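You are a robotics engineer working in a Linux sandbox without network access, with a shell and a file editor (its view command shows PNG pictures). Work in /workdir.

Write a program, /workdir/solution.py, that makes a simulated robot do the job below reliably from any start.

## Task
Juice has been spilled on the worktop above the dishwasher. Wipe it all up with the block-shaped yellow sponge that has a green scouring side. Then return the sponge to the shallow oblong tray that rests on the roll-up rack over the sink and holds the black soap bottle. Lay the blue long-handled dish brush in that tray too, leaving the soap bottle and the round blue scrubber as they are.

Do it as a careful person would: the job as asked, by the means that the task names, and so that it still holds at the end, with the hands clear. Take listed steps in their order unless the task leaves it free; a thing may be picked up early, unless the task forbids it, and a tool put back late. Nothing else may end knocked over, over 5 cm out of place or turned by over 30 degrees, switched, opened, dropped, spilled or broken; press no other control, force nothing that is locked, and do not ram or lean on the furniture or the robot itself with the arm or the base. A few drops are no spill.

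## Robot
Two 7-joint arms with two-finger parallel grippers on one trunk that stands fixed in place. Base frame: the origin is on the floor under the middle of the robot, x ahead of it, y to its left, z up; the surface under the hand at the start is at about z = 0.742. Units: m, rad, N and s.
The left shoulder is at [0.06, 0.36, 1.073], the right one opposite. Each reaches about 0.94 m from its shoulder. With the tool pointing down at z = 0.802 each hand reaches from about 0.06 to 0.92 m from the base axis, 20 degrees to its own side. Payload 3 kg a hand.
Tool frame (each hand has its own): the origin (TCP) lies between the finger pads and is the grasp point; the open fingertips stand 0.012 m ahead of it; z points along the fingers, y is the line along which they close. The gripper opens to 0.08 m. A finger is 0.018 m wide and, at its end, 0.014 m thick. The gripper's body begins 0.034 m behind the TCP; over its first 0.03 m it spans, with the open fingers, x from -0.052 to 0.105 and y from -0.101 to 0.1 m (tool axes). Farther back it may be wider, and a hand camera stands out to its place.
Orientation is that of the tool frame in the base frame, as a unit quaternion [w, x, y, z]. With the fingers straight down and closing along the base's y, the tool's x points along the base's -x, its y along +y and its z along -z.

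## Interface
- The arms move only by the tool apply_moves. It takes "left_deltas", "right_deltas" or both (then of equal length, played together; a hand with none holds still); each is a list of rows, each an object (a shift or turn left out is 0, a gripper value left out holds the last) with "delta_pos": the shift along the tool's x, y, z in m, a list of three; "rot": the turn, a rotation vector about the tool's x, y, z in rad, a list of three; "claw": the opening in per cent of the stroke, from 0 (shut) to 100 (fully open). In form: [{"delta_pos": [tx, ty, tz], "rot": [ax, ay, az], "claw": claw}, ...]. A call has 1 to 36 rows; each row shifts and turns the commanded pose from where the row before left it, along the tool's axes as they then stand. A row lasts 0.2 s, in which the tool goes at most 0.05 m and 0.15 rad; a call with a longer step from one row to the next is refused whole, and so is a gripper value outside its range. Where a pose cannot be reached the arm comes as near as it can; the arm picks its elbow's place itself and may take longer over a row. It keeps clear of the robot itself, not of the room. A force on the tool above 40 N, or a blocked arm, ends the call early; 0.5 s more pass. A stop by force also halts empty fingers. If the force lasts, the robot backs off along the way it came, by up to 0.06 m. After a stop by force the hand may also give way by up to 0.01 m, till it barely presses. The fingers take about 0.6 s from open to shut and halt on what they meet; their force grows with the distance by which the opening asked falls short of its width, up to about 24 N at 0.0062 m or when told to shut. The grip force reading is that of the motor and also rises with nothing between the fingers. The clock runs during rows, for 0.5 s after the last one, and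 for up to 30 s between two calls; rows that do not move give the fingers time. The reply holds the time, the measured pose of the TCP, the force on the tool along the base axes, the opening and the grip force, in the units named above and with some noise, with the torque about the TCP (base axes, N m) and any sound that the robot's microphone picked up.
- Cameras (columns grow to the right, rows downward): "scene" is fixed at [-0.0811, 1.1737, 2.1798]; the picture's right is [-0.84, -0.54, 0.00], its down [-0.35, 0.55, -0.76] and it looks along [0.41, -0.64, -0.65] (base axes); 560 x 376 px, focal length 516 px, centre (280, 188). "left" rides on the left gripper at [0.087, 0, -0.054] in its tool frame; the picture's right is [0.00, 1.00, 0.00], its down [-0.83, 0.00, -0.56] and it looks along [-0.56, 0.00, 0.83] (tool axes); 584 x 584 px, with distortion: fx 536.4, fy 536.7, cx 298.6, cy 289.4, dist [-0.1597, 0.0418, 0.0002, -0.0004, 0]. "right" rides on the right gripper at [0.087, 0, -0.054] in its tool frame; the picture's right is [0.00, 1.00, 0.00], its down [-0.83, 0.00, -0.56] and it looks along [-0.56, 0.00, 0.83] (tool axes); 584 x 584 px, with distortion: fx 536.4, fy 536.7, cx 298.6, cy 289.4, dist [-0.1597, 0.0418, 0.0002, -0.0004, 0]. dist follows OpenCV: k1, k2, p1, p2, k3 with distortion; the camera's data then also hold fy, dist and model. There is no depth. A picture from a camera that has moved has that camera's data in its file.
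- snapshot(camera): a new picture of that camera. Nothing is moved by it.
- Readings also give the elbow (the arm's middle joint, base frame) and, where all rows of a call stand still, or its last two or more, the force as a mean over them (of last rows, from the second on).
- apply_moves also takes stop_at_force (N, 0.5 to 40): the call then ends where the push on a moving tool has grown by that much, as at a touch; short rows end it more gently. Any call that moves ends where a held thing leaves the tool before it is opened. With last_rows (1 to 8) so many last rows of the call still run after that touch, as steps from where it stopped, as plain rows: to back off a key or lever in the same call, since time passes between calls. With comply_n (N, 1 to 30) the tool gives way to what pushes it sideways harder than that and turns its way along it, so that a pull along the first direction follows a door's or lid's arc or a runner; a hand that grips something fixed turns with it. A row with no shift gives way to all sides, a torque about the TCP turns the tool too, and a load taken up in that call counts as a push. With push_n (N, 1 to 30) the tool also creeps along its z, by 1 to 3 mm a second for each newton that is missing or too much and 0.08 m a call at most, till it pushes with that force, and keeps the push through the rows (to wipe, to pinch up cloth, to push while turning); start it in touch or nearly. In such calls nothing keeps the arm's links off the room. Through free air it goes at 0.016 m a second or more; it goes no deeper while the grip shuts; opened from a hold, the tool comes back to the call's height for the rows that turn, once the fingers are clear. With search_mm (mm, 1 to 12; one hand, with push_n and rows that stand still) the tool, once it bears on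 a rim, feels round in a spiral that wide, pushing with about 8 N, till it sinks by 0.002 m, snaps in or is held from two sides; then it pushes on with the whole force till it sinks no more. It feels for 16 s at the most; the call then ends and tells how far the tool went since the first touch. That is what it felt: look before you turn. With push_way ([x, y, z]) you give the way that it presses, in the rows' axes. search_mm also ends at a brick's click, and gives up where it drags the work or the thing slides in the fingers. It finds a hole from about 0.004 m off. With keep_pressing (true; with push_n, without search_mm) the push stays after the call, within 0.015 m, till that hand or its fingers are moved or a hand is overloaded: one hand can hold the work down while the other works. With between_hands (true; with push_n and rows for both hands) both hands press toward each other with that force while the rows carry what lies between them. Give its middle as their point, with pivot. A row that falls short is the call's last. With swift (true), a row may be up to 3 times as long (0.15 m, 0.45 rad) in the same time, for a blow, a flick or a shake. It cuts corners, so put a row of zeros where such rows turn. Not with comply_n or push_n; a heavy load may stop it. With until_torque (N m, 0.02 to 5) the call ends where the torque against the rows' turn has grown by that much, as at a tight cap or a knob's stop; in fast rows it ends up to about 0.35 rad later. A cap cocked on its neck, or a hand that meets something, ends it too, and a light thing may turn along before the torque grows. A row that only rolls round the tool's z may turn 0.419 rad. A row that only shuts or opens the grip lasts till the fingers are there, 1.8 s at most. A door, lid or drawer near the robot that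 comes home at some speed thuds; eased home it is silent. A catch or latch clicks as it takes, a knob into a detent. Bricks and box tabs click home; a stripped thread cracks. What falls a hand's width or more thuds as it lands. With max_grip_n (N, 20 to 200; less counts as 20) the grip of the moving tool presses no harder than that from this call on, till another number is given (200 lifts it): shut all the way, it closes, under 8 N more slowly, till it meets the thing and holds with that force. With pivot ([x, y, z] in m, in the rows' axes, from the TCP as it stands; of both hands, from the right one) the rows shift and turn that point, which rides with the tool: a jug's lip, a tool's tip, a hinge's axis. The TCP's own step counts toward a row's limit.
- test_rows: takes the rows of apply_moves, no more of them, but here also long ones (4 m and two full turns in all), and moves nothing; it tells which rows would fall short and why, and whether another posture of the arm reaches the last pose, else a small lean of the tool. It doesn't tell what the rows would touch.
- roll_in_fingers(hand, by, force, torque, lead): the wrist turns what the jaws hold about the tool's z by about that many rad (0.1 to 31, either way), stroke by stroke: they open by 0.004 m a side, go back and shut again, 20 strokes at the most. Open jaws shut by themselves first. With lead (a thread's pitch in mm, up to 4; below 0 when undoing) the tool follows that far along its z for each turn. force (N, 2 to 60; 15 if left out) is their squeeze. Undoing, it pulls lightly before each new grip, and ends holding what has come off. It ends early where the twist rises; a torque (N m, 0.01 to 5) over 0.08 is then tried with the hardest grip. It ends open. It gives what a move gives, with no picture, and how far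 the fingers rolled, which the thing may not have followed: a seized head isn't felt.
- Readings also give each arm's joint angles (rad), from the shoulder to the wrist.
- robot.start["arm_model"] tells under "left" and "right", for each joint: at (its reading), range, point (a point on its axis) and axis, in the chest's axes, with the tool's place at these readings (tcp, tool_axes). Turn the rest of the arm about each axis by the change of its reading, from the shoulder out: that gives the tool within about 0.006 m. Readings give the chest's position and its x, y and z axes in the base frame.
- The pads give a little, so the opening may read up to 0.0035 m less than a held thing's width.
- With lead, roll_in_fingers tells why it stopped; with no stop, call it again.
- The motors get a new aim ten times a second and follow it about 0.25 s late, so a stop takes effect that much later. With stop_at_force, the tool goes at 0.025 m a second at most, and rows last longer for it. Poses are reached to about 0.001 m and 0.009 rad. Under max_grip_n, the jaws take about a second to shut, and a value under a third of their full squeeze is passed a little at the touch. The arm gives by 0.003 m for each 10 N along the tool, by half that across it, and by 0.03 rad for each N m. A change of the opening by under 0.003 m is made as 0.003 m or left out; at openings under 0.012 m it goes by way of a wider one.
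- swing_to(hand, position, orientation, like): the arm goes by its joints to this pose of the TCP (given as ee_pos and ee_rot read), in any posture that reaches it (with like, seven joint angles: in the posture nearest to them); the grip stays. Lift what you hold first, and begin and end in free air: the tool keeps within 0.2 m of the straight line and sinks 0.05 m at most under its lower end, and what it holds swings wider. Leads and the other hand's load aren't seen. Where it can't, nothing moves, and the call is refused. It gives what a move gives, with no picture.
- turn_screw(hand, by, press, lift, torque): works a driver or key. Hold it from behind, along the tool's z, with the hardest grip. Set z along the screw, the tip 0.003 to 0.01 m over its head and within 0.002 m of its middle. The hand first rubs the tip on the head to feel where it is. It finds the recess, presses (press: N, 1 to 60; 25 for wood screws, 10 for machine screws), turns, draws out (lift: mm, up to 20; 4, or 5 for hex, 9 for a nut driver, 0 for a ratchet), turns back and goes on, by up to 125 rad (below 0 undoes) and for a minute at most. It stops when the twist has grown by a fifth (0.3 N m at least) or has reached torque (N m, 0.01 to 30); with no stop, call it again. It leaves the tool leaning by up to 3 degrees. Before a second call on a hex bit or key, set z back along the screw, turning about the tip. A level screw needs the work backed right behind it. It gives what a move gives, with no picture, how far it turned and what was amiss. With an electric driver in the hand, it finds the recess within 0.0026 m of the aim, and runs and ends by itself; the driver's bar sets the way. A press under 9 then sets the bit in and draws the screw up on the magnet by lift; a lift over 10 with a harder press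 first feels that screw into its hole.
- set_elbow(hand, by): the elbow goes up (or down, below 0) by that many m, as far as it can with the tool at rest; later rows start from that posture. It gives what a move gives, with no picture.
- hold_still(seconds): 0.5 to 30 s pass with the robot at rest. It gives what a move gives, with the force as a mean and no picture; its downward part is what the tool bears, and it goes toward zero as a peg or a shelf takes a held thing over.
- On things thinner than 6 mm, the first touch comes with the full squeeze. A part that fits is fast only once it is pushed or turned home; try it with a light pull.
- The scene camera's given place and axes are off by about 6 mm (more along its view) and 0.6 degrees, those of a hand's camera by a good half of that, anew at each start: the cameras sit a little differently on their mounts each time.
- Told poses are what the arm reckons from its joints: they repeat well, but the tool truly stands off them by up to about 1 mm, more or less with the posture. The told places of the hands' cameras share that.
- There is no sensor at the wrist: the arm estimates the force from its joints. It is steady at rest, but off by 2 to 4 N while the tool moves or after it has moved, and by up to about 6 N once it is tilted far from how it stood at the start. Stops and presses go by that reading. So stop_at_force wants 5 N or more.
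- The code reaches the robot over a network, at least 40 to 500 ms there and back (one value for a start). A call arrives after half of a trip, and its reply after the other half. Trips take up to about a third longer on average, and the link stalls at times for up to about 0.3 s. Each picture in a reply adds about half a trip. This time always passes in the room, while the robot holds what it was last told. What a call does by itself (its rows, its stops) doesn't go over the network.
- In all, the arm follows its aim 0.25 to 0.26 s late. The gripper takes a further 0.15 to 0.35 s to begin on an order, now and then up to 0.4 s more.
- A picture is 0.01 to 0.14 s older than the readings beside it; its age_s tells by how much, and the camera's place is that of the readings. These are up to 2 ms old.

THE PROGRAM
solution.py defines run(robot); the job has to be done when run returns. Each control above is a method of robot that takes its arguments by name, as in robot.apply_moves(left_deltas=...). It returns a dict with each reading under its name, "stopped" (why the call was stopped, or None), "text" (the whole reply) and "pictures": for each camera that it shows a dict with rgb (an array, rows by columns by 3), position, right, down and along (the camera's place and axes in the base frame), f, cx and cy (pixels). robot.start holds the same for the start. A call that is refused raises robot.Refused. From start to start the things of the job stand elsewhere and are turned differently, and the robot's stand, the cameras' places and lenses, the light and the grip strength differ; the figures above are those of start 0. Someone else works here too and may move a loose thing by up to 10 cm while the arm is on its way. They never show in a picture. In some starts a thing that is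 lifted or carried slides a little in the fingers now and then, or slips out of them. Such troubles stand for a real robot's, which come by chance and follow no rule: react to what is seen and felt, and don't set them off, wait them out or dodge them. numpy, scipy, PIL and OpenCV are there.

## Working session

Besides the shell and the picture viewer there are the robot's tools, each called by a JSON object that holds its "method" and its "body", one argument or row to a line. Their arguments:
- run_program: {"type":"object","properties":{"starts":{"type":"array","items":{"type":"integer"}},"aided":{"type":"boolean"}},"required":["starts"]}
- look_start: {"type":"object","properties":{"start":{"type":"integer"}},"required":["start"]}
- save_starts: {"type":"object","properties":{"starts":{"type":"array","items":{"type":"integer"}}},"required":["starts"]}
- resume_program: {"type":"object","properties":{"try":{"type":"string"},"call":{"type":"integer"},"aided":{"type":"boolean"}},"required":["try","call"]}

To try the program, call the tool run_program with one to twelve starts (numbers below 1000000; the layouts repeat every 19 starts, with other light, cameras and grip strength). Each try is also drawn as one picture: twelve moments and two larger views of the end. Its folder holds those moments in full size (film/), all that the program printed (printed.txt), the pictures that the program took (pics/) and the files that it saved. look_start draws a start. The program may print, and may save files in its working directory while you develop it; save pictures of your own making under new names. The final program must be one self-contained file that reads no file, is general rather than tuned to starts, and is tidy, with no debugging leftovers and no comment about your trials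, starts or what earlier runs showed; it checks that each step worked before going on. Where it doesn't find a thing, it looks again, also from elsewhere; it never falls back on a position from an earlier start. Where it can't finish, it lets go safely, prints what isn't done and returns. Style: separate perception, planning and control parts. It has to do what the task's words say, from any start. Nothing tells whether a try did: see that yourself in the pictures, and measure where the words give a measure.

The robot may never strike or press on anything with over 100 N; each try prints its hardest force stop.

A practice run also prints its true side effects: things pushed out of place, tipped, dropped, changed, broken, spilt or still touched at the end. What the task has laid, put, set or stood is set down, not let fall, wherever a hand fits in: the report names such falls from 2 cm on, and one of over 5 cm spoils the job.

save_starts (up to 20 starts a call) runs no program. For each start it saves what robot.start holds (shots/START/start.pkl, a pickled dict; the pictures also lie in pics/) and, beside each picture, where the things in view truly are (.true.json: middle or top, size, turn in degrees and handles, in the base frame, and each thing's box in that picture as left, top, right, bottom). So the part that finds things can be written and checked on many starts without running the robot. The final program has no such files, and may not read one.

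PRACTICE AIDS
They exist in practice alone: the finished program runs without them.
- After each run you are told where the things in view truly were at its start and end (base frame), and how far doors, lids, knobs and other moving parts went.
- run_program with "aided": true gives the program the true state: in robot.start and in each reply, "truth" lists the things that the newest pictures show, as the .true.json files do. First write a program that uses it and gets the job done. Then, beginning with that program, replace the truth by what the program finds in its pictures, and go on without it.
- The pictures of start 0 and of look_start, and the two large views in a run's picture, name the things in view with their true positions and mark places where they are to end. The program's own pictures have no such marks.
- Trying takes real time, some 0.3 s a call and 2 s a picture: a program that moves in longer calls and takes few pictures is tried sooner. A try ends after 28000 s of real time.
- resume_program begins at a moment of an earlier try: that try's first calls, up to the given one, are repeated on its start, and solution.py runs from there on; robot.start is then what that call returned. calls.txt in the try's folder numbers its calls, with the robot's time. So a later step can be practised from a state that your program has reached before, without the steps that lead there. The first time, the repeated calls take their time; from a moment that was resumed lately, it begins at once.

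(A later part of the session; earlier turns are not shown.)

```bash
cd /workdir; cat src/c_planning.py
```

```text
# ======================================================================================
# Planning
# ======================================================================================

HOVER = 0.09                # the hand looks at a thing from this far back before it takes it
RELEASE_OPENING = 0.074
TURN_PER_METRE = 3.0        # a turn by this angle takes as long as a shift by a metre
RELAY_COST = 1.5            # costs have no unit; 1 is about one thing done at the edge of what is safe


def shortfall(value, least, plenty):
    """A cost that grows from 0 at plenty to 1 at least, and is infinite below that."""
    return np.where(value < least, np.inf, np.clip((plenty - value) / (plenty - least), 0, 1) ** 2)


def gaps(poses, points, solids, limit):
    """For each pose and solid, the least distance of the carried points from it, up to the limit."""
    placed = transform(poses, points)
    low, high = placed.min(1), placed.max(1)
    result = np.full((len(poses), len(solids)), limit)
    for column, solid in enumerate(solids):
        rows = np.flatnonzero(((low < solid.high + limit) & (high > solid.low - limit)).all(1))
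        near = placed[rows]
        i, j = np.nonzero(((near > solid.low - limit) & (near < solid.high + limit)).all(2))
        np.minimum.at(result[:, column], rows[i], solid.distance(near[i, j]))
    return result


def least_gap(poses, points, solids, limit):
    return gaps(poses, points, solids, limit).min(1, initial=limit)


def crowding(tools, opening, solids):
    """The cost of bringing the hand into each of these poses among the solids."""
    gap = np.minimum(*(least_gap(backed_off(tools, back), hand_skin(opening), solids, 0.012) for back in (0, HOVER)))
    return shortfall(gap, 0.003, 0.012)


class Reach:
    """Where one arm can hold its hand, and the way that it takes between poses."""

    def __init__(self, start, hand):
        model = start["arm_model"][hand]
        joints, tool_axes = np.array(model["point"]), np.array(model["tool_axes"])
        self.shoulder = start["chest position"] + joints[0] @ np.array(start["chest axes"])
        self.span = np.linalg.norm(joints[3] - joints[1]) + np.linalg.norm(joints[4] - joints[3])
        to_wrist = tool_axes @ (joints[5] - model["tcp"])
        self.wrist_back, self.wrist_out = -to_wrist[2], np.hypot(*to_wrist[:2])
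        twists = -np.sign(tool_axes[2] @ model["axis"][6]) * np.array(model["range"][6])
        self.mid_twist, self.max_twist = twists.mean(), np.ptp(twists) / 2
        outward = np.sign(self.shoulder[1])
        self.parking = make_pose(self.shoulder + [0.36, 0.08 * outward, 0.12], FINGERS_DOWN)

    def azimuth(self, point):
        return np.arctan2(point[1] - self.shoulder[1], point[0] - self.shoulder[0])

    def posture(self, tools):
        """The length that the arm has to spare, and the twist of its last joint."""
        to_shoulder = np.einsum("...i,...ij->...j", self.shoulder - tools[..., :3, 3], tools[..., :3, :3])
        x, y, z = np.moveaxis(to_shoulder, -1, 0)
        slack = self.span - np.hypot(np.hypot(x, y) - self.wrist_out, z + self.wrist_back)
        return slack, wrapped(np.arctan2(y, x), self.mid_twist)

    def strain(self, tools):
        """The cost of holding the hand in each of these poses."""
        slack, twist = self.posture(tools)
        spare_twist = self.max_twist - np.abs(twist - self.mid_twist)
        return shortfall(slack, 0.012, 0.05) + shortfall(spare_twist, 0.2, 0.6) + 0.1 * np.abs(twist)

    def work_strain(self, tools):
        """The same for poses that the hand has to enter and leave."""
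        return np.maximum(self.strain(tools), self.strain(backed_off(tools, HOVER)))

    def passable(self, tools):
        slack, twist = self.posture(tools)
        return slack.min() > 0.005 and np.abs(twist - self.mid_twist).max() < self.max_twist - 0.08

    def coordinates(self, tool):
        """Position, tilt and yaw, the yaw counted the way round that the wrist can turn."""
        w, x, y, z = np.roll(Rotation.from_matrix(tool[:3, :3] @ FINGERS_DOWN).as_quat(), 1)
        yaw = wrapped(2 * np.arctan2(z, w), self.azimuth(tool[:3, 3]) + self.posture(tool)[1])
        tilt = Rotation.from_matrix(turn("z", -yaw) @ tool[:3, :3] @ FINGERS_DOWN).as_rotvec()
        return np.array([*tool[:3, 3], *tilt, yaw])

    def sweep(self, waypoints, step):
        """Poses at most a step apart along the waypoints; each inner waypoint comes twice."""
        keys = [self.coordinates(waypoint) for waypoint in waypoints]
        samples = []
        for start, end in zip(keys, keys[1:]):
            change = end - start
            length = max(np.linalg.norm(change[:3]), np.linalg.norm(change[3:]) / TURN_PER_METRE)
            samples.extend(np.linspace(start, end, int(length / step) + 2))
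        samples = np.array(samples)
        poses = np.tile(np.eye(4), (len(samples), 1, 1))
        rotations = Rotation.from_rotvec(samples[:, 6:] * UP) * Rotation.from_rotvec(samples[:, 3:6])
        poses[:, :3, :3], poses[:, :3, 3] = rotations.as_matrix() @ FINGERS_DOWN, samples[:, :3]
        return poses


@dataclass
class Grasp:
    pose: np.ndarray        # of the tool, in the thing's frame
    opening: float          # to ask of the fingers
    force: float            # the least with which they have to press
    cost: float


def sponge_grasps(attitude):
    """Across its width, squeezed just enough to wipe with it."""
    _, half_width, top = (SPONGE.corners @ attitude.T).max(0)
    for (depth, depth_cost), along, yaw, lean, roll in itertools.product(
            ((0.007, 0.0), (0.003, 0.3)), (0.0, -0.015, 0.015), (0.0, np.pi),
            np.arange(-2, 3) * 0.15, (0.0, -0.1, 0.1)):
        pose = make_pose(rotation=attitude.T) @ make_pose((along, 0, top - depth), hand_rotation(yaw, lean, roll))
        yield Grasp(pose, 1.3 * half_width, 4.0, depth_cost + 40 * abs(along) + 1.5 * abs(lean) + 8 * abs(roll))


def brush_grasps(attitude):
    """Best by its head, which gives the pads the most to bear on, or else by the thin round handle."""
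    head, ways, leans = turn("y", BRUSH_HEAD_LEAN), (0.0, np.pi), np.arange(-5, 6) * 0.15
    sites = [((0.007, 0, 0.046), head, np.arange(-3, 4) * 0.3, (0.0,), 0.044, 0.0),
             ((0.005, 0, 0.029), head @ turn("x", np.pi / 2), (0.0,), (0.0,), 0.054, 0.0),
             ((0.005, 0, 0.029), head @ turn("x", -np.pi / 2), (0.0,), (0.0,), 0.054, 0.0),
             ((0.005, 0, 0.02), head @ turn("x", np.pi), (-0.3, 0.0, 0.3), (0.0,), 0.046, 0.3),
             *(((x, 0, z) + 0.004 * attitude[2], attitude.T, (0.0,), np.arange(-3, 4) * 0.15, 0.012, cost)
               for x, z, cost in ((0.047, 0.049, 2.0), (0.07, 0.047, 2.0), (0.1, 0.04, 3.0)))]
    for point, frame, yaws, rolls, opening, cost in sites:
        for way, yaw, lean, roll in itertools.product(ways, yaws, leans, rolls):
            rotation = frame @ hand_rotation(way + yaw, lean, roll)
            tilt = np.arccos(np.clip(-attitude[2] @ rotation[:, 2], -1, 1))
            if tilt < 0.8:
                yield Grasp(make_pose(point, rotation), opening, 8.0, cost + 0.5 * abs(yaw) + 1.5 * tilt)


def grasps_for(shape, attitude):
    """The grasps at which the hand's body stays off the thing itself."""
    grasps = list((sponge_grasps if shape is SPONGE else brush_grasps)(attitude))
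    from_thing = np.linalg.inv([grasp.pose for grasp in grasps])
    room = least_gap(from_thing, shape.skin, HAND_BODY, 0.01)
    return [grasp for grasp, gap in zip(grasps, room) if gap > 0.004]


@dataclass
class Places:
    """Poses in which a thing might be set down, and what speaks against each."""
    poses: np.ndarray
    costs: np.ndarray

    def cheapest(self, count):
        order = np.argsort(self.costs)[:count]
        order = order[np.isfinite(self.costs[order])]
        return Places(self.poses[order], self.costs[order])


@dataclass
class Plan:
    shape: Shape
    hand: str
    grasp: Grasp
    goal: np.ndarray
    cost: float
    strokes: list = field(default_factory=list)     # poses of the sponge to wipe through on the way


def resting_poses(shape, attitude, cores, yaws, support_z):
    """The shape at rest over each of these points in each of these yaws."""
    poses = np.repeat([shape.resting(np.zeros(2), turn("z", yaw) @ attitude, support_z) for yaw in yaws], len(cores), 0)
    poses[:, :2, 3] += np.tile(cores, (len(yaws), 1))
    return poses


class Planner:
    """Chooses viewpoints, grasps, places and routes from what is known of the kitchen."""

    def __init__(self, kitchen, reaches):
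        self.kitchen, self.reaches = kitchen, reaches

    # ---- routes and viewpoints

    def obstacles(self, hand, but=None):
        """What the hand has to avoid, with the other hand parked."""
        parked = [solid.at(reach.parking) for other, reach in self.reaches.items() if other != hand for solid in HAND_BODY]
        return self.kitchen.obstacles(but) + parked

    def first_clear(self, hand, routes, skins, solids, margin):
        """The first route that comes no nearer to anything than the margin, or than its own ends are."""
        reach = self.reaches[hand]
        for route in routes:
            poses = reach.sweep(route, 0.015)
            if reach.passable(poses) and all(
                    (gap >= np.minimum(gap[0], gap[-1]) - 0.004).all()
                    for gap in (gaps(poses, skin, solids, margin) for skin in skins)):
                return route
        return None

    @staticmethod
    def detours(start, goal, rises, pulls):
        """Routes that rise, draw back toward the robot, cross over, and do the reverse."""
        pairs = sorted(itertools.product(pulls, pulls), key=lambda pair: np.linalg.norm(pair, axis=1).sum())
        for (start_rise, goal_rise), (start_pull, goal_pull) in itertools.product(rises, pairs):
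            up, over = shifted(start, start_rise * UP), shifted(goal, goal_rise * UP)
            inner = [up, shifted(up, start_pull), shifted(over, goal_pull), over]
            yield [start, *(pose for before, pose in zip([start, *inner], inner)
                            if not np.allclose(pose, before) and not np.allclose(pose, goal)), goal]

    def free_route(self, hand, start, goal):
        """Waypoints for the empty hand, or None."""
        heights = np.array([start[2, 3], goal[2, 3]])
        rises = [(0.0, 0.0)] + [heights.max() + extra - heights for extra in (0.0, 0.06, 0.15)]
        routes = self.detours(start, goal, rises, [-pull * AHEAD for pull in (0.0, 0.08, 0.18)])
        return self.first_clear(hand, routes, [hand_skin(STROKE)], self.obstacles(hand), 0.034)

    def carry_route(self, hand, shape, hold, start, goal):
        """Waypoints that keep a held thing low and over the worktop, or None; hold is its pose in the tool frame."""
        bottoms = np.array([shape.bottom(tool @ hold) for tool in (start, goal)])
        levels = self.kitchen.worktop_z + np.array([0.03, 0.047, 0.06, 0.08, 0.135])
        rises = [level - bottoms for level in levels if level > bottoms[1] + 0.014]
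        pulls = [(0.0, 0.0, 0.0), (-0.06, 0.0, 0.0), (-0.12, -0.015, 0.0), (-0.12, 0.015, 0.0), (-0.2, 0.0, 0.0)]
        core = transform(hold, shape.core)
        front = min(self.kitchen.front_x, transform(start, core)[0], transform(goal, core)[0]) - 0.001
        routes = (route for route in self.detours(start, goal, rises, pulls)
                  if transform(np.array(route), core)[:, 0].min() > front)
        skins = [transform(hold, shape.skin), hand_skin(RELEASE_OPENING)]
        return self.first_clear(hand, routes, skins, self.obstacles(hand, but=shape), 0.016)

    def viewpoints(self, hand, target, distance):
        """Up to two poses in which the hand's camera looks at the target from different sides."""
        reach, solids, poses = self.reaches[hand], self.obstacles(hand), []
        for side in (-1, 1):
            for farther, lean, spread in itertools.product((0.0, 0.06, 0.12), (0.0, -0.25, 0.2, 0.4), (0.4, 0.2)):
                rotation = hand_rotation(reach.azimuth(target) + side * spread, lean)
                pose = make_pose(target - rotation @ (CAMERA_AT + (distance + farther) * CAMERA_ALONG), rotation)
                if (pose[0, 3] > 0.32 and reach.strain(pose) < 0.3
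                        and least_gap(pose[None], hand_skin(STROKE), solids, 0.05)[0] >= 0.04):
                    poses.append(pose)
                    break
        return poses

    # ---- places

    def tray_places(self, shape, attitude, solids, corner_liking=2.0):
        """Places on the tray's floor, by the room that they leave all round and their nearness to a front corner."""
        cores = plane_grid(np.zeros(3), TRAY_FLOOR_HALF - 0.02, 0.003).reshape(-1, 3)[:, :2]
        skews = (0.0,) if shape is SPONGE else np.arange(-6, 7) * 0.04
        ways = np.arange(4) * np.pi / 2 if shape is SPONGE else (0.0, np.pi)
        poses, rooms = [], []
        for way, skew in itertools.product(ways, skews):
            outline = ((shape.corners - shape.core) @ (turn("z", way + skew) @ attitude).T)[:, :2]
            room = (TRAY_FLOOR_HALF - np.maximum(cores + outline.max(0), -cores - outline.min(0))).min(1)
            poses.append(resting_poses(shape, attitude, cores[room > 0], [way + skew], 0.0))
            rooms.append(room[room > 0])
        poses, room = np.concatenate(poses), np.concatenate(rooms)
        for skin, count in ((shape.skin[::16], 3000), (shape.skin, 300)):
            room = np.minimum(room, least_gap(self.kitchen.tray @ poses, skin, solids, 0.016))
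            along, across, _ = transform(poses, shape.core).T
            costs = 2 * shortfall(room, 0.001, 0.016) + corner_liking * (TRAY_FLOOR_HALF.sum() + along - np.abs(across))
            keep = np.argsort(costs)[:count]
            poses, room, costs = poses[keep], room[keep], costs[keep]
        return Places(self.kitchen.tray @ poses, costs).cheapest(len(costs))

    def final_places(self, shape, attitude):
        """Places in the tray; the sponge leaves room for a brush that is still to come."""
        kitchen = self.kitchen
        solids = kitchen.tray_contents() + kitchen.loose_solids(but=shape)
        if shape is SPONGE and not kitchen.in_tray(BRUSH):
            kept = self.tray_places(BRUSH, BRUSH.attitudes[0], kitchen.tray_contents(), corner_liking=60.0)
            solids += [solid for pose in kept.poses[:1] for solid in BRUSH.solids(pose)]
        return self.tray_places(shape, attitude, solids)

    def worktop_places(self, shape, attitude, juice_room):
        """Places on the open worktop, away from where juice was seen."""
        kitchen = self.kitchen
        cores = plane_grid(*kitchen.worktop_area(), 0.03).reshape(-1, 3)[:, :2]
        poses = resting_poses(shape, attitude, cores, np.arange(12) * np.pi / 6, kitchen.worktop_z)
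        poses = poses[transform(poses, shape.corners)[..., 0].min(1) > kitchen.front_x]
        skin = shape.skin[::4]
        costs = (shortfall(least_gap(poses, skin, kitchen.fixtures()[1:], 0.05), 0.02, 0.05)
                 + 2 * shortfall(least_gap(poses, skin, kitchen.loose_solids(but=shape), 0.11), 0.04, 0.11))
        if len(kitchen.juice):
            wet = Solid(*(kitchen.juice[::3] + offset for offset in ((0.002, 0, -0.1), (0, 0.002, 0.1), (0, 0, 0.1), (0, 0, -0.1))))
            costs += shortfall(least_gap(poses, skin, [wet], juice_room + 0.03), juice_room, juice_room + 0.03)
        return Places(poses, costs).cheapest(len(poses))

    # ---- picking and placing

    def pick_costs(self, shape, grasps):
        """The cost of each grasp of the thing as it lies, a row for each hand."""
        tools = self.kitchen.things[shape] @ np.array([grasp.pose for grasp in grasps])
        costs = np.array([grasp.cost for grasp in grasps]) + crowding(tools, STROKE, self.kitchen.obstacles(but=shape))
        return np.array([costs + self.reaches[hand].work_strain(tools) for hand in HANDS])

    def pairings(self, shape, grasps, pick_costs, places):
        """Plans that pair a hand and a grasp with a place, roughly the cheapest first; routes are not checked."""
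        usable = np.flatnonzero(np.isfinite(pick_costs).any(0))
        tools = places.poses[:, None] @ np.array([grasp.pose for grasp in grasps])[usable]
        costs = np.array([picks[usable] + places.costs[:, None] + self.reaches[hand].work_strain(tools)
                          for hand, picks in zip(HANDS, pick_costs)])
        order = np.argsort(costs, axis=None)[:min(np.isfinite(costs).sum(), 6000)]
        solids = self.kitchen.obstacles(but=shape)
        for first in range(0, len(order), 600):
            hands, spots, holds = np.unravel_index(order[first:first + 600], costs.shape)
            totals = costs[hands, spots, holds] + crowding(tools[spots, holds], RELEASE_OPENING, solids)
            for i in np.argsort(totals)[:np.isfinite(totals).sum()]:
                yield Plan(shape, HANDS[hands[i]], grasps[usable[holds[i]]], places.poses[spots[i]], totals[i])

    def first_routable(self, plans, start):
        """The first plan by which its thing can be carried from the start, or None."""
        tried = []
        for plan in plans:
            key = plan.hand, id(plan.grasp)
            if tried.count(key) < 2:
                tried.append(key)
                hold = np.linalg.inv(plan.grasp.pose)
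                if self.carry_route(plan.hand, plan.shape, hold, start @ plan.grasp.pose, plan.goal @ plan.grasp.pose):
                    return plan
            if len(tried) > 30:
                break
        return None

    def relay_places(self, shape, attitude, grasps, final_places, origin, juice_room):
        """Places on the worktop, by the way there and by how well a hand gets the thing from them into the tray."""
        places = self.worktop_places(shape, attitude, juice_room)
        free_picks = np.tile([grasp.cost for grasp in grasps], (len(HANDS), 1))
        onward = np.full(len(places.costs), 10.0)
        finishes = {}
        for plan in itertools.islice(self.pairings(shape, grasps, free_picks, final_places), 600):
            finishes.setdefault((plan.hand, id(plan.grasp)), plan)
        for plan in finishes.values():
            strain = self.reaches[plan.hand].work_strain(places.poses @ plan.grasp.pose)
            onward = np.minimum(onward, plan.cost + strain + 1.5 * self.travel(places.poses, plan.goal))
        return Places(places.poses, places.costs + onward + self.travel(places.poses, origin)).cheapest(400)

    @staticmethod
    def travel(poses, other):
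        """A small cost for the way from each pose to another."""
        turned = np.arccos(np.clip(poses[:, :3, 0] @ other[:3, 0], -1, 1))
        return np.linalg.norm(poses[:, :3, 3] - other[:3, 3], axis=1) + 0.05 * turned

    def choices(self, shape):
        pose = self.kitchen.things[shape]
        attitude = shape.attitude(pose)
        grasps = grasps_for(shape, attitude)
        return pose, attitude, grasps, self.pick_costs(shape, grasps)

    def toward_tray(self, shape, moves_made):
        """The next move of a thing: into the tray, or to where a hand can take it there; None if there is none."""
        pose, attitude, grasps, picks = self.choices(shape)
        finals = self.final_places(shape, attitude)
        from_here = Places(finals.poses, finals.costs + self.travel(finals.poses, pose))
        direct = self.first_routable(self.pairings(shape, grasps, picks, from_here), pose)
        relays = self.relay_places(shape, attitude, grasps, finals, pose, 0.015)
        relays.costs += RELAY_COST * (1 + moves_made)
        bound = direct.cost if direct else np.inf
        cheaper = itertools.takewhile(lambda plan: plan.cost < bound, self.pairings(shape, grasps, picks, relays))
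        return self.first_routable(cheaper, pose) or direct

    def out_of_the_way(self, shape):
        """A move of a thing to well away from the juice and the other thing, or None."""
        pose, attitude, grasps, picks = self.choices(shape)
        places = self.relay_places(shape, attitude, grasps, self.final_places(shape, attitude), pose, 0.1)
        return self.first_routable(self.pairings(shape, grasps, picks, places), pose)

    def nearest_rest(self, hand, shape, hold, tool):
        """A route on which a held thing gets to the open worktop, or None."""
        places = self.worktop_places(shape, shape.attitude(tool @ hold), 0.015)
        tools = places.poses @ np.linalg.inv(hold)
        places.costs += self.reaches[hand].work_strain(tools) + 10 * self.travel(places.poses, tool @ hold)
        routes = (self.carry_route(hand, shape, hold, tool, pose @ np.linalg.inv(hold)) for pose in places.cheapest(8).poses)
        return next(filter(None, routes), None)

    # ---- wiping

    def strokes(self, juice, attitude, yaw, sense):
        """Poses of the sponge that sweep it broadside over all the juice, lane by lane and along the middle."""
        overlap, overshoot = 0.025, 0.04
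        local = juice[:, :2] @ turn("z", yaw)[:2, :2]
        (left, near), (right, far) = local.min(0), local.max(0)
        middle, spread = (left + right) / 2, max((right - left) / 2 + overlap - SPONGE_HALF[0], 0.008)
        lanes = [*np.linspace(middle - spread, middle + spread, int(2 * spread / 0.05) + 2), middle]
        ends = (near - overshoot, far + overshoot)[::sense]
        return [SPONGE.resting(turn("z", yaw)[:2, :2] @ (lane, end), turn("z", yaw) @ attitude, self.kitchen.worktop_z)
                for lane in lanes for end in ends]

    def wiping(self, juice):
        """A plan to take the sponge, wipe over the juice and set the sponge down beside it, or None."""
        kitchen = self.kitchen
        pose, attitude, grasps, picks = self.choices(SPONGE)
        solids = kitchen.obstacles(but=SPONGE)[1:]
        options = []
        for index in np.argsort(picks, axis=None)[:12]:
            row, column = np.unravel_index(index, picks.shape)
            if picks[row, column] > 1.5:
                break
            reach, grasp = self.reaches[HANDS[row]], grasps[column]
            skin = np.vstack([hand_skin(RELEASE_OPENING), transform(np.linalg.inv(grasp.pose), SPONGE.skin)])
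            for yaw in np.arange(12) * np.pi / 6:
                strokes = self.strokes(juice, attitude, yaw, 1)
                tools = reach.sweep([stroke @ grasp.pose for stroke in strokes], 0.04)
                to_edge = transform(np.array(strokes), SPONGE.corners)[..., 0].min() - kitchen.front_x
                cost = (picks[row, column] + reach.strain(tools).max() + shortfall(to_edge, -0.04, 0.01)
                        + 2 * shortfall(least_gap(tools, skin, solids, 0.04).min(), 0.008, 0.04))
                options.append((cost, row, column, yaw))
        finals = self.final_places(SPONGE, attitude)
        for cost, row, column, yaw in sorted(option for option in options if np.isfinite(option[0]))[:8]:
            strokes = min((self.strokes(juice, attitude, yaw, sense) for sense in (1, -1)),
                          key=lambda strokes: distance_between(strokes[0], pose))
            only = np.full(picks.shape, np.inf)
            only[row, column] = cost
            rests = self.relay_places(SPONGE, attitude, grasps, finals, strokes[-1], 0.015)
            plan = self.first_routable(self.pairings(SPONGE, grasps, only, rests), strokes[-1])
            if plan and self.first_routable([Plan(SPONGE, plan.hand, plan.grasp, strokes[0], cost)], pose):
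                plan.strokes = strokes
                return plan
        return None
```

```bash
cd /workdir; cat src/d_control.py src/e_job.py
```

```text
# ======================================================================================
# Control
# ======================================================================================

FAST, STEADY, CAREFUL, CREEPING = 0.045, 0.025, 0.012, 0.002        # metres a row
MAX_ROWS = 36
TOUCH_FORCE = 6.0
WIPING_FORCE = 6.0


class Setback(Exception):
    """A step did not go as planned; it may work from a fresh look."""


def rows_through(poses):
    rows = []
    for pose, following in zip(poses, poses[1:]):
        step = np.linalg.inv(pose) @ following
        rows.append({"delta_pos": step[:3, 3].tolist(), "rot": Rotation.from_matrix(step[:3, :3]).as_rotvec().tolist()})
    return rows


class Arm:
    """One arm with its gripper and camera."""

    def __init__(self, robot, hand):
        self.robot, self.hand = robot, hand
        self.reading = robot.start
        self.reach = Reach(robot.start, hand)
        self.camera = HandCamera(hand)
        self.load = None        # the HoldWatch of what it holds

    @property
    def pose(self):
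        return tool_pose(self.reading, self.hand)

    @property
    def opening(self):
        return self.reading[f"{self.hand}_gripper_width"]

    @property
    def grip_force(self):
        return self.reading[f"{self.hand}_grip_force"]

    def grips_something(self):
        return self.opening > 0.005 and self.grip_force > 2.0

    def is_at(self, pose, tolerance=0.004):
        return distance_between(self.pose, pose) < tolerance and angle_between(self.pose, pose) < 8 * tolerance

    def look(self):
        return self.camera.view(self.robot.snapshot(camera=self.hand), self.pose, self.opening)

    def play(self, rows, **options):
        """Play rows; returns why they were stopped, or None."""
        for first in range(0, len(rows), MAX_ROWS):
            batch = {f"{self.hand}_deltas": rows[first:first + MAX_ROWS]}
            try:
                self.reading = self.robot.apply_moves(**batch, **options)
            except self.robot.Refused as refusal:
                raise Setback(f"a move was refused ({refusal})") from refusal
            if self.reading["stopped"]:
                return self.reading["stopped"]
        return None

    def play_through(self, rows, **options):
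        """Play rows that should meet nothing; returns False where they have to be taken up again.

        That is where a soft thing is reported lost although the fingers still press on it.
        """
        stopped = self.play(rows, **options)
        if stopped and not ("left the tool" in stopped and self.grips_something()):
            raise Setback(f"the {self.hand} arm was {stopped}")
        return not stopped

    def move(self, waypoints, step, **options):
        """Go through the waypoints and check the arrival."""
        for _ in range(4):
            rows = rows_through(self.reach.sweep([self.pose, *waypoints], step))
            ended = self.play_through(rows + [{}], **options)
            if self.is_at(waypoints[-1]):
                return
            if ended and not self.is_at(waypoints[-1], 0.03):
                break
            waypoints = waypoints[-1:]
        raise Setback(f"the {self.hand} arm fell short")

    def lower(self, expected_drop):
        """Go down until something bears the hand; returns whether anything did.

        The force reading drifts while the arm moves, so a touch well above the expected height is tried again.
        """
        floor = shifted(self.pose, -(expected_drop + 0.012) * UP)
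        for _ in range(4):
            before = self.pose[2, 3]
            rows = rows_through(self.reach.sweep([self.pose, floor], CREEPING))
            if not self.play(rows, stop_at_force=TOUCH_FORCE):
                return False
            if self.pose[2, 3] - floor[2, 3] < 0.016 or before - self.pose[2, 3] < 0.003:
                break
        return True

    def rub(self, target):
        """Slide to above or below the target point while pressing down."""
        for _ in range(4):
            to_tool = self.pose[:3, :3].T
            shift = to_tool @ ((target - self.pose[:3, 3]) * [1, 1, 0])
            count = int(np.linalg.norm(shift) / CAREFUL) + 1
            rows = [{}] + [{"delta_pos": (shift / count).tolist()}] * count
            if self.play_through(rows, push_n=WIPING_FORCE, push_way=(to_tool @ -UP).tolist()):
                return
        raise Setback("a wiping stroke could not be finished")

    def back_off(self):
        """Draw the fingers back from what they stand around, as far as the arm reaches."""
        stages = backed_off(self.pose, 0.03), backed_off(self.pose, HOVER)
        self.play_through(rows_through(self.reach.sweep([self.pose, *stages], STEADY)) + [{}])

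    def set_opening(self, opening):
        self.play([{"claw": 100 * opening / STROKE}])
        self.play([{}])

    def grip(self, opening, force):
        """Close to the opening, and on in small steps until the fingers press with the force."""
        for extra in (0.0, 0.004, 0.008, 0.012):
            self.set_opening(max(opening - extra, 0.0))
            if self.grip_force >= force:
                break
# ======================================================================================
# The job
# ======================================================================================

CLOSE_VIEW, WIDE_VIEW = 0.3, 0.45       # distances from which the hands look
SET_DOWN_FROM = 0.016


class Stuck(Exception):
    """The job cannot be carried on."""


class Job:
    def __init__(self, robot):
        self.robot = robot
        self.kitchen = Kitchen()
        self.arms = {hand: Arm(robot, hand) for hand in HANDS}
        self.planner = Planner(self.kitchen, {hand: arm.reach for hand, arm in self.arms.items()})
        self.heights = []       # measurements of the worktop's height
        self.unsure = {SPONGE, BRUSH}       # things whose place has to be measured anew
        self.juice_left = None              # points at which juice was last seen

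    # ---- getting about

    def travel(self, arm, goal):
        if not arm.is_at(goal):
            route = self.planner.free_route(arm.hand, arm.pose, goal)
            if route is None:
                raise Setback(f"no clear way for the {arm.hand} hand")
            arm.move(route[1:], FAST)

    def use(self, hand):
        """The arm, once the other one is out of its way."""
        for other in self.arms.values():
            if other.hand != hand:
                self.travel(other, other.reach.parking)
        return self.arms[hand]

    # ---- looking

    def look_at(self, target, distance):
        """Views of a point from two sides, by the hand that is best placed for it."""
        def remoteness(hand):
            arm = self.arms[hand]
            return np.linalg.norm(target - arm.reach.shoulder) + 0.15 * arm.is_at(arm.reach.parking)

        options = [(hand, self.planner.viewpoints(hand, target, distance)) for hand in sorted(HANDS, key=remoteness)]
        hand, poses = max(options, key=lambda option: len(option[1]))
        arm, views = self.use(hand), []
        for pose in sorted(poses, key=lambda pose: distance_between(pose, arm.pose) + 0.1 * angle_between(pose, arm.pose)):
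            self.travel(arm, pose)
            views.append(arm.look())
        return views

    def search_points(self):
        """Points whose wide views together cover the worktop and the rack."""
        kitchen = self.kitchen
        return [np.array([kitchen.front_x + ahead, kitchen.sink_y + aside, kitchen.worktop_z])
                for ahead, aside in ((0.22, 0.3), (0.25, 0.02), (0.25, 0.55), (0.4, 0.25), (0.15, -0.2), (0.05, 0.3))]

    def without_scrubber(self, views):
        for view in views:
            view.hide(SCRUBBER.outlines(self.kitchen.scrubber), 8)
        return views

    def note_height(self, height):
        self.heights.append(height)
        self.kitchen.worktop_z = float(np.median(self.heights))

    def start_views(self):
        start = self.robot.start
        return [View(start["pictures"]["scene"]), *(arm.camera.view(start, arm.pose, arm.opening) for arm in self.arms.values())]

    def lookouts(self):
        """Views from high up and near the robot, for when nothing is known yet."""
        for hand, yaw, lean in itertools.product(("right", "left"), (0.0, 0.6, -0.6), (0.2, -0.1)):
            arm = self.use(hand)
            self.travel(arm, make_pose(arm.reach.shoulder * [1, 0.5, 1] + [0.42, 0, 0.2], hand_rotation(yaw, lean)))
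            yield [arm.look()]

    def find_tray(self, start_views):
        """Find the scrubber roughly, then look at the tray around it."""
        kitchen = self.kitchen
        for views in itertools.chain([start_views], self.lookouts()):
            rough = spot(SCRUBBER, views, kitchen.floor_z, lambda point: 0.4 < point[0] < 1.2 and abs(point[1]) < 0.6)
            if rough:
                kitchen.scrubber, kitchen.tray = rough.pose, make_pose(rough.pose[:3, 3])
                if self.measure_tray():
                    return
        raise Stuck("the tray was not found")

    def measure_tray(self):
        """Measure the tray and what stands in it; returns whether that worked."""
        kitchen = self.kitchen
        for distance in (0.36, 0.44):
            views = self.look_at(transform(kitchen.tray, -0.04 * AHEAD), distance)
            for view in views if BRUSH in kitchen.things else []:
                view.hide(BRUSH.outlines(kitchen.things[BRUSH]), 4)
            scrubber = measure(SCRUBBER, views, kitchen.floor_z, lambda point: kitchen.tray_overhang(point) < 0.1)
            if scrubber is None or scrubber.match < FAIR_MATCH[SCRUBBER]:
                continue
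            self.note_height(transform(scrubber.pose, SCRUBBER.core)[2] - SCRUBBER.core[2] - TRAY_FLOOR_ABOVE_WORKTOP)
            scrubber = settle(SCRUBBER, views, scrubber, kitchen.floor_z)
            tray = find_tray(views, scrubber.pose[:3, 3], kitchen.floor_z)
            if tray.match > 0.08:
                kitchen.scrubber, kitchen.tray = scrubber.pose, tray.pose
                kitchen.bottle = find_bottle(views, tray.pose)
                return True
        return False

    def locate(self, shape):
        """Measure a thing where it was last seen; where it is not there, search for it."""
        kitchen = self.kitchen
        last = kitchen.things.get(shape)
        target = None if last is None else transform(last, shape.middle)
        lookouts = self.search_points() if last is None else [target, *self.search_points()]
        for _ in range(14):
            if target is None:
                if not lookouts:
                    break
                views = self.without_scrubber(self.look_at(lookouts.pop(0), WIDE_VIEW))
                rough = spot(shape, views, kitchen.worktop_z, kitchen.within_bounds)
                target = rough and transform(rough.pose, shape.middle)
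                continue
            target[2] = kitchen.support_z(target) + 0.02
            views = self.without_scrubber(self.look_at(target, CLOSE_VIEW))
            sighting = measure(shape, views, kitchen.support_z(target), kitchen.within_bounds)
            if sighting is None or sighting.match < 0.4:
                target = None
                continue
            middle = transform(sighting.pose, shape.middle)
            if np.linalg.norm((middle - target)[:2]) > 0.06:
                target = middle
            elif sighting.match < FAIR_MATCH[shape]:
                target = None
            else:
                support_z = kitchen.support_z(transform(sighting.pose, shape.core))
                kitchen.things[shape] = settle(shape, views, sighting, support_z).pose
                self.unsure.discard(shape)
                return sighting
        raise Stuck(f"the {shape.name} was not found")

    def survey(self):
        """Find the tray, the spill, the brush and the sponge; returns whether all were found."""
        kitchen = self.kitchen
        start_views = self.start_views()
        self.find_tray(start_views)
        views = []
        for point in self.search_points():
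            pair = self.without_scrubber(self.look_at(point, WIDE_VIEW))
            views += pair
            kitchen.juice = find_juice(pair, kitchen.worktop_area(), 1e-4)
            if len(kitchen.juice):
                break
        else:
            return False
        self.juice_left = kitchen.juice
        kitchen.towel_stand = find_towel_stand(views + start_views[:1], kitchen.worktop_area())
        for shape in (BRUSH, SPONGE):
            rough = spot(shape, views, kitchen.worktop_z, kitchen.within_bounds)
            if rough:
                kitchen.things[shape] = rough.pose
        self.locate(BRUSH)
        self.note_height(self.locate(SPONGE).pose[2, 3] - SPONGE_HALF[2])
        return True

    def look_for_juice(self):
        """Note the juice that two close views show in and around the spill."""
        kitchen = self.kitchen
        low, high = kitchen.juice.min(0), kitchen.juice.max(0)
        middle = np.array([*(low + high)[:2] / 2, kitchen.worktop_z])
        half = (high - low)[:2] / 2 + 0.07
        half[0] = min(half[0], middle[0] - kitchen.front_x + 0.02)
        views = self.look_at(middle, CLOSE_VIEW)
        if not views:
            raise Setback("the spill could not be looked at")
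        for view in views:
            view.hide([corners for shape, pose in kitchen.things.items() for corners in shape.outlines(pose)], 12)
        self.juice_left = find_juice(views, (middle, half), 1.5e-5)

    # ---- handling

    def confirm(self, arm, shape, tolerance):
        """The thing's pose as the nearing hand sees it, if it still lies where it lay."""
        known = self.kitchen.things[shape]
        sighting = fit(shape, self.without_scrubber([arm.look()]), known, SLIDE_AND_TURN, stiffness=0.2)
        moved = np.linalg.norm(transform(sighting.pose - known, shape.core))
        if sighting.match < 0.5 or moved > tolerance or angle_between(sighting.pose, known) > 0.3:
            raise Setback(f"the {shape.name} is not where it was")
        return sighting.pose

    def take(self, plan):
        """Close in on the thing, checking on the way that it still lies there, and grip it."""
        shape, grasp, things = plan.shape, plan.grasp, self.kitchen.things
        arm = self.use(plan.hand)
        self.unsure.add(shape)
        self.travel(arm, backed_off(things[shape] @ grasp.pose, HOVER))
        things[shape] = self.confirm(arm, shape, 0.02)
        arm.move([backed_off(things[shape] @ grasp.pose, 0.035)], CAREFUL)
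        self.confirm(arm, shape, 0.012)
        arm.move([things[shape] @ grasp.pose], CAREFUL, stop_at_force=10)
        arm.grip(grasp.opening, grasp.force)
        if not arm.grips_something():
            raise Setback(f"the fingers missed the {shape.name}")
        load = HoldWatch(shape, np.linalg.inv(grasp.pose), arm.look(), arm.pose)
        if load.seen.match < 0.4 or np.linalg.norm(transform(load.seen.pose - load.hold, shape.core)) > 0.015:
            raise Setback(f"the {shape.name} does not sit in the fingers as planned")
        arm.load = load

    def has_slid(self, arm):
        slid = arm.load.update(arm.look(), arm.pose)
        if arm.load.seen.match < 0.4 or not arm.grips_something():
            raise Setback(f"the {arm.load.shape.name} has left the fingers")
        return slid

    def carry(self, arm, goal):
        """Bring the held thing to rest at the goal, without letting go."""
        load, route = arm.load, None
        for _ in range(16):
            if route is None:
                route = self.planner.carry_route(
                    arm.hand, load.shape, load.hold, arm.pose, goal @ np.linalg.inv(load.hold))
                if route is None:
                    raise Setback(f"no clear way to carry the {load.shape.name}")
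                route = [*route[1:-1], shifted(route[-1], SET_DOWN_FROM * UP)]
            arm.move([route.pop(0)], STEADY)
            if self.has_slid(arm):
                route = None
            elif not route:
                if not arm.lower(SET_DOWN_FROM):
                    raise Setback(f"the {load.shape.name} met nothing to rest on")
                return
        raise Setback(f"the {load.shape.name} keeps sliding in the fingers")

    def release(self, arm):
        if arm.load:
            self.kitchen.things[arm.load.shape] = arm.pose @ arm.load.hold
            arm.load = None
        if arm.opening < RELEASE_OPENING - 0.002:
            arm.set_opening(RELEASE_OPENING)
        arm.back_off()
        arm.set_opening(STROKE)

    def carry_out(self, plan):
        arm = self.arms[plan.hand]
        self.take(plan)
        if plan.strokes:
            self.carry(arm, plan.strokes[0])
            for stroke in plan.strokes[1:]:
                arm.rub((stroke @ np.linalg.inv(arm.load.hold))[:3, 3])
            self.has_slid(arm)
        self.carry(arm, plan.goal)
        self.release(arm)
        self.locate(plan.shape)

    def set_down_nearby(self, arm):
        load = arm.load
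        try:
            rest = self.planner.nearest_rest(arm.hand, load.shape, load.hold, arm.pose)
            for waypoint in [*rest[1:-1], shifted(rest[-1], SET_DOWN_FROM * UP)] if rest else []:
                arm.move([waypoint], STEADY)
        except Setback as setback:
            print(f"while setting down: {setback}")
        if arm.grips_something():
            arm.lower(max(load.shape.bottom(arm.pose @ load.hold) - self.kitchen.worktop_z, 0.0) + 0.02)

    def let_go(self):
        """Set down whatever is still held, as near as is safe, and lift the hands clear."""
        for arm in self.arms.values():
            if arm.load and arm.grips_something():
                self.set_down_nearby(arm)
            if arm.load or arm.opening < STROKE - 0.002 or arm.pose[2, 3] < self.kitchen.worktop_z + HOVER:
                self.release(arm)

    def persist(self, step, tries, complaint):
        """Repeat a step until it reports success; after a setback, let go and look afresh."""
        for _ in range(tries):
            try:
                self.let_go()
                if self.juice_left is not None:
                    for shape in list(self.unsure):
                        self.locate(shape)
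                if step():
                    return
            except Setback as setback:
                print(f"trying again: {setback}")
        raise Stuck(complaint)

    # ---- the steps

    def wipe_up(self):
        def step():
            if len(self.juice_left):
                plan = self.planner.wiping(self.juice_left) or self.planner.out_of_the_way(BRUSH)
                if plan is None:
                    raise Stuck("there is no safe way to wipe")
                self.carry_out(plan)
                if plan.strokes:
                    self.look_for_juice()
            return len(self.juice_left) == 0

        self.persist(step, 8, "the juice could not be wiped up")

    def put_in_tray(self, shape):
        kitchen, other, moves = self.kitchen, BRUSH if shape is SPONGE else SPONGE, []

        def step():
            if not kitchen.in_tray(shape):
                plan = self.planner.toward_tray(shape, moves.count(shape))
                if plan is None and other not in moves:
                    plan = self.planner.out_of_the_way(other)
                if plan is None:
                    raise Stuck(f"there is no safe way to move the {shape.name}")
                self.carry_out(plan)
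                moves.append(plan.shape)
            return kitchen.in_tray(shape)

        self.persist(step, 10, f"the {shape.name} could not be laid in the tray")

    def inspect(self):
        """Look at the tray, what lies in it and the worktop once more."""
        if not self.measure_tray():
            return False
        self.locate(SPONGE)
        self.look_for_juice()
        return True

    def work(self):
        self.persist(self.survey, 3, "no juice was found on the worktop")
        for _ in range(3):
            self.wipe_up()
            self.put_in_tray(SPONGE)
            self.put_in_tray(BRUSH)
            self.persist(self.inspect, 3, "the result could not be checked")
            if not self.undone():
                return

    def park(self):
        for arm in self.arms.values():
            self.travel(arm, arm.reach.parking)

    def undone(self):
        wiped = self.juice_left is not None and len(self.juice_left) == 0
        return ([] if wiped else ["wiping up the juice"]) + [
            f"laying the {shape.name} in the tray" for shape in (SPONGE, BRUSH)
            if shape in self.unsure or not self.kitchen.in_tray(shape)]


def run(robot):
    job = Job(robot)
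    try:
        job.work()
    except Stuck as reason:
        print(f"giving up: {reason}")
    try:
        job.let_go()
        job.park()
    except Setback as setback:
        print(f"the hands could not be parked: {setback}")
    undone = job.undone()
    print("not done: " + "; ".join(undone) if undone else "done: the juice is wiped up, sponge and brush lie in the tray")
```

```bash
cd /workdir; cat dev/log.py; ls runs | tail -30; cat dev/t_meas.py; cat dev/t_scr.py
```

```text
# ---------------- dev logging (not part of the final program)
import time as _time, pickle as _pickle
np.set_printoptions(precision=3, suppress=True, linewidth=200)
_S = {"t": 0.0, "truth": {}, "n": 0}
def _log(*a):
    with open("log.txt", "a") as f: print("%6.1f" % _S["t"], *a, file=f)
_print = print
def print(*a, **k):
    if k: return _print(*a, **k)
    _print(*a); _log("PRINT", *a)
def _note(r):
    _S["t"] = r.get("time_s", _S["t"])
    t = r.get("truth")
    if t:
        for x in (t["things"] if isinstance(t, dict) else t): _S["truth"][x["name"]] = x
def _err(shape, pose):
    x = _S["truth"].get(shape.name)
    s = "at %s yaw %.0f tilt %.0f bottom %.4f" % (transform(pose, shape.core), np.degrees(heading(pose)), np.degrees(np.arccos(min(1, pose[2, 2]))), shape.bottom(pose))
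    if x:
        c = transform(pose, np.array([0.082, 0, 0.025]) if shape is BRUSH else np.zeros(3))
        s += " ERR %s yaw %.1f" % (np.round((c - x["centre"]) * 1e3, 1), (np.degrees(heading(pose)) - x.get("yaw", 92) + 90) % 180 - 90)
    return s
_play = Arm.play
def _p(self, rows, **o):
    r = _play(self, rows, **o); _note(self.reading); R = self.reading; h = self.hand
    _log("   mv", h[0], len(rows), {k: v for k, v in o.items() if k != "push_way"} or "", R[h + "_ee_pos"], "F", R[h + "_force"], "w", R[h + "_gripper_width"], R[h + "_grip_force"], (r or "")[:150])
    return r
Arm.play = _p
_view = HandCamera.view
def _l(self, reply, tool, opening):
    v = _view(self, reply, tool, opening); _note(reply); _S["n"] += 1
    _pickle.dump((reply["pictures"][self.hand], tool, opening, self.errors, self.hand, reply.get("truth")), open("v%02d.pkl" % _S["n"], "wb")); _log("   look", self.hand[0], "v%02d" % _S["n"])
    return v
HandCamera.view = _l
_fit = fit
_depth = [0]
def _wrap(name):
    f = globals()[name]
    def g(shape, *a, **k):
        _depth[0] += 1
        try: r = f(shape, *a, **k)
        finally: _depth[0] -= 1
        if _depth[0] == 0: _log(" ", name, shape.name, "none" if r is None else "m %.2f %s" % (r.match, _err(shape, r.pose)))
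        return r
    globals()[name] = g
for _n in ("fit", "spot", "measure", "settle"): _wrap(_n)
def _wrapj(name, show):
    f = getattr(Job, name)
    def g(self, *a):
        if name == "carry_out":
            p = a[0]; G = p.grasp.pose
            _log("PLAN", p.shape.name, p.hand, "site", G[:3, 3], "tilt/yaw", self.arms[p.hand].reach.coordinates(self.kitchen.things[p.shape] @ G)[[3, 4, 6]], "goal", p.goal[:3, 3], "%.0f" % np.degrees(heading(p.goal)), "cost %.1f" % p.cost, "strokes", len(p.strokes))
        r = f(self, *a)
        if show: _log(name.upper(), show(self, r))
        return r
    setattr(Job, name, g)
_wrapj("carry_out", None)
_wrapj("measure_tray", lambda j, r: (r, j.kitchen.tray[:3, 3], round(np.degrees(heading(j.kitchen.tray)), 1), j.kitchen.scrubber[:3, 3], j.kitchen.bottle, j.heights))
_wrapj("survey", lambda j, r: (np.array(j.heights), j.kitchen.towel_stand, len(j.kitchen.juice) * 0.04, j.kitchen.juice.min(0), j.kitchen.juice.max(0)))
_wrapj("look_for_juice", lambda j, r: (len(j.juice_left) * 0.04, j.juice_left.mean(0) if len(j.juice_left) else None))
_wrapj("has_slid", lambda j, r: r)

002_start1
003_start0
004_start0
005_start0
006_start0
007_start0
008_start0
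009_start0
010_start0
010_start3
011_start0
012_start114
012_start120
013_start135
013_start140
013_start143
013_start144
013_start145
013_start148
015_start172
015_start174
015_start179
015_start180
015_start183
015_start185
015_start187
015_start188
import sys,pickle,re,glob,time,os
exec(open('src/a_geometry.py').read()+open('src/b_perception.py').read())
np.set_printoptions(precision=1,suppress=True)
def load(run,n):
    pic,tool,op,errs,hand,tr=pickle.load(open(f'{run}/v{n:02d}.pkl','rb')); c=HandCamera(hand); c.errors=list(errs)
    return c.view({'pictures':{hand:pic}},tool,op),tr
want=sys.argv[1]; S={'brush':BRUSH,'sponge':SPONGE,'scrubber':SCRUBBER}[want]
for run in sys.argv[2:]:
    f=run+'/log.txt' if os.path.exists(run+'/log.txt') else run+'/printed.txt'
    last=[]; scr=None; k=0
    for l in open(f):
        m=re.search(r'look . v(\d+)',l)
        if m: last=(last+[int(m[1])])[-2:]
        m=re.search(r'settle scrubber.*at \[(.*?)\] yaw (\S+)',l)
        if m: scr=make_pose(np.array(m[1].split(),float)-[0,0,0.04],turn('z',np.radians(float(m[2]))))
        m=re.search(r'(measure|spot) '+S.name+r' m (\S+) at \[(.*?)\]',l)
        if not m or scr is None and S is not SCRUBBER: continue
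        k+=1
        if k>9 and '009' not in run: break
        vs,tr=zip(*[load(run,n) for n in last]); c=np.array(m[3].split(),float)
        if S is not SCRUBBER:
            for v in vs: v.hide(SCRUBBER.outlines(scr),8)
        z=0.931 if c[1]<(scr[1,3]+0.07 if scr is not None else 1) else 0.914
        t0=time.time(); r=(measure if m[1]=='measure' else spot)(S,vs,z,lambda p:np.linalg.norm((p-c)[:2])<(0.15 if S is SCRUBBER else 0.6)); t=time.time()-t0
        x=[t for T in tr for t in (T or []) if t['name']==(S.name if S is not SCRUBBER else 'pot scrubber')]
        if r is None: print(run[5:],m[1],last,'NONE'); continue
        p=transform(r.pose,np.array([0.082,0,0.025]) if S is BRUSH else S.core)
        print(run[5:],m[1],last,'was',m[2],'now %.2f'%r.match,'tilt %.0f'%np.degrees(np.arccos(min(1,r.pose[2,2]))),(p-x[0]['centre'])*1e3 if x else '','%.1fs'%t)
import sys,pickle,glob
exec(open('src/a_geometry.py').read()+open('src/b_perception.py').read())
np.set_printoptions(precision=1,suppress=True,linewidth=200)
def load(run,n):
    pic,tool,op,errs,hand,tr=pickle.load(open(f'{run}/v{n:02d}.pkl','rb')); c=HandCamera(hand); c.errors=list(errs)
    return c.view({'pictures':{hand:pic}},tool,op),tr
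runs=sorted(glob.glob('runs/01[235]_start*')); data=[]
for r in runs:
    vs=[load(r,n)[0] for n in (3,4)]
    tr=[t for n in (1,2,5,6) for t in load(r,n)[1] if t['name']=='sponge'][0]
    data.append((vs,np.array(tr['centre'])-[0.58,0.35,0.929]+[0.778,-0.138,0.932]))
def shape(r0,r1,h,lw,lh):
    body = Solid(ring((0, 0, 0), r0, count=24), ring((0, 0, h), r1, count=24))
    loop = Solid([(x, y, z) for y in (-lw, lw) for side in (-1, 1) for x, z in ((0.047 * side, 0.05), (0.045 * side, lh-0.019), (0.028 * side, lh))])
    return Shape("scrubber", [body, loop], (0, 0, 0.04), period=np.pi)
for p in eval(sys.argv[1]):
    S=shape(*p); out=[]
    for vs,c in data:
        for v in vs: v.colours[S]=v.colours[SCRUBBER]
        f=max((fit(S,vs,make_pose(c,turn('z',y)),ALL_FREE) for y in (1.78,)),key=Sighting.merit)
        out.append([*(transform(f.pose,S.core)-c-S.core)*1e3,100*f.match,np.degrees(np.arccos(f.pose[2,2]))])
    print(p,np.mean(out,0),np.std(out,0))
```

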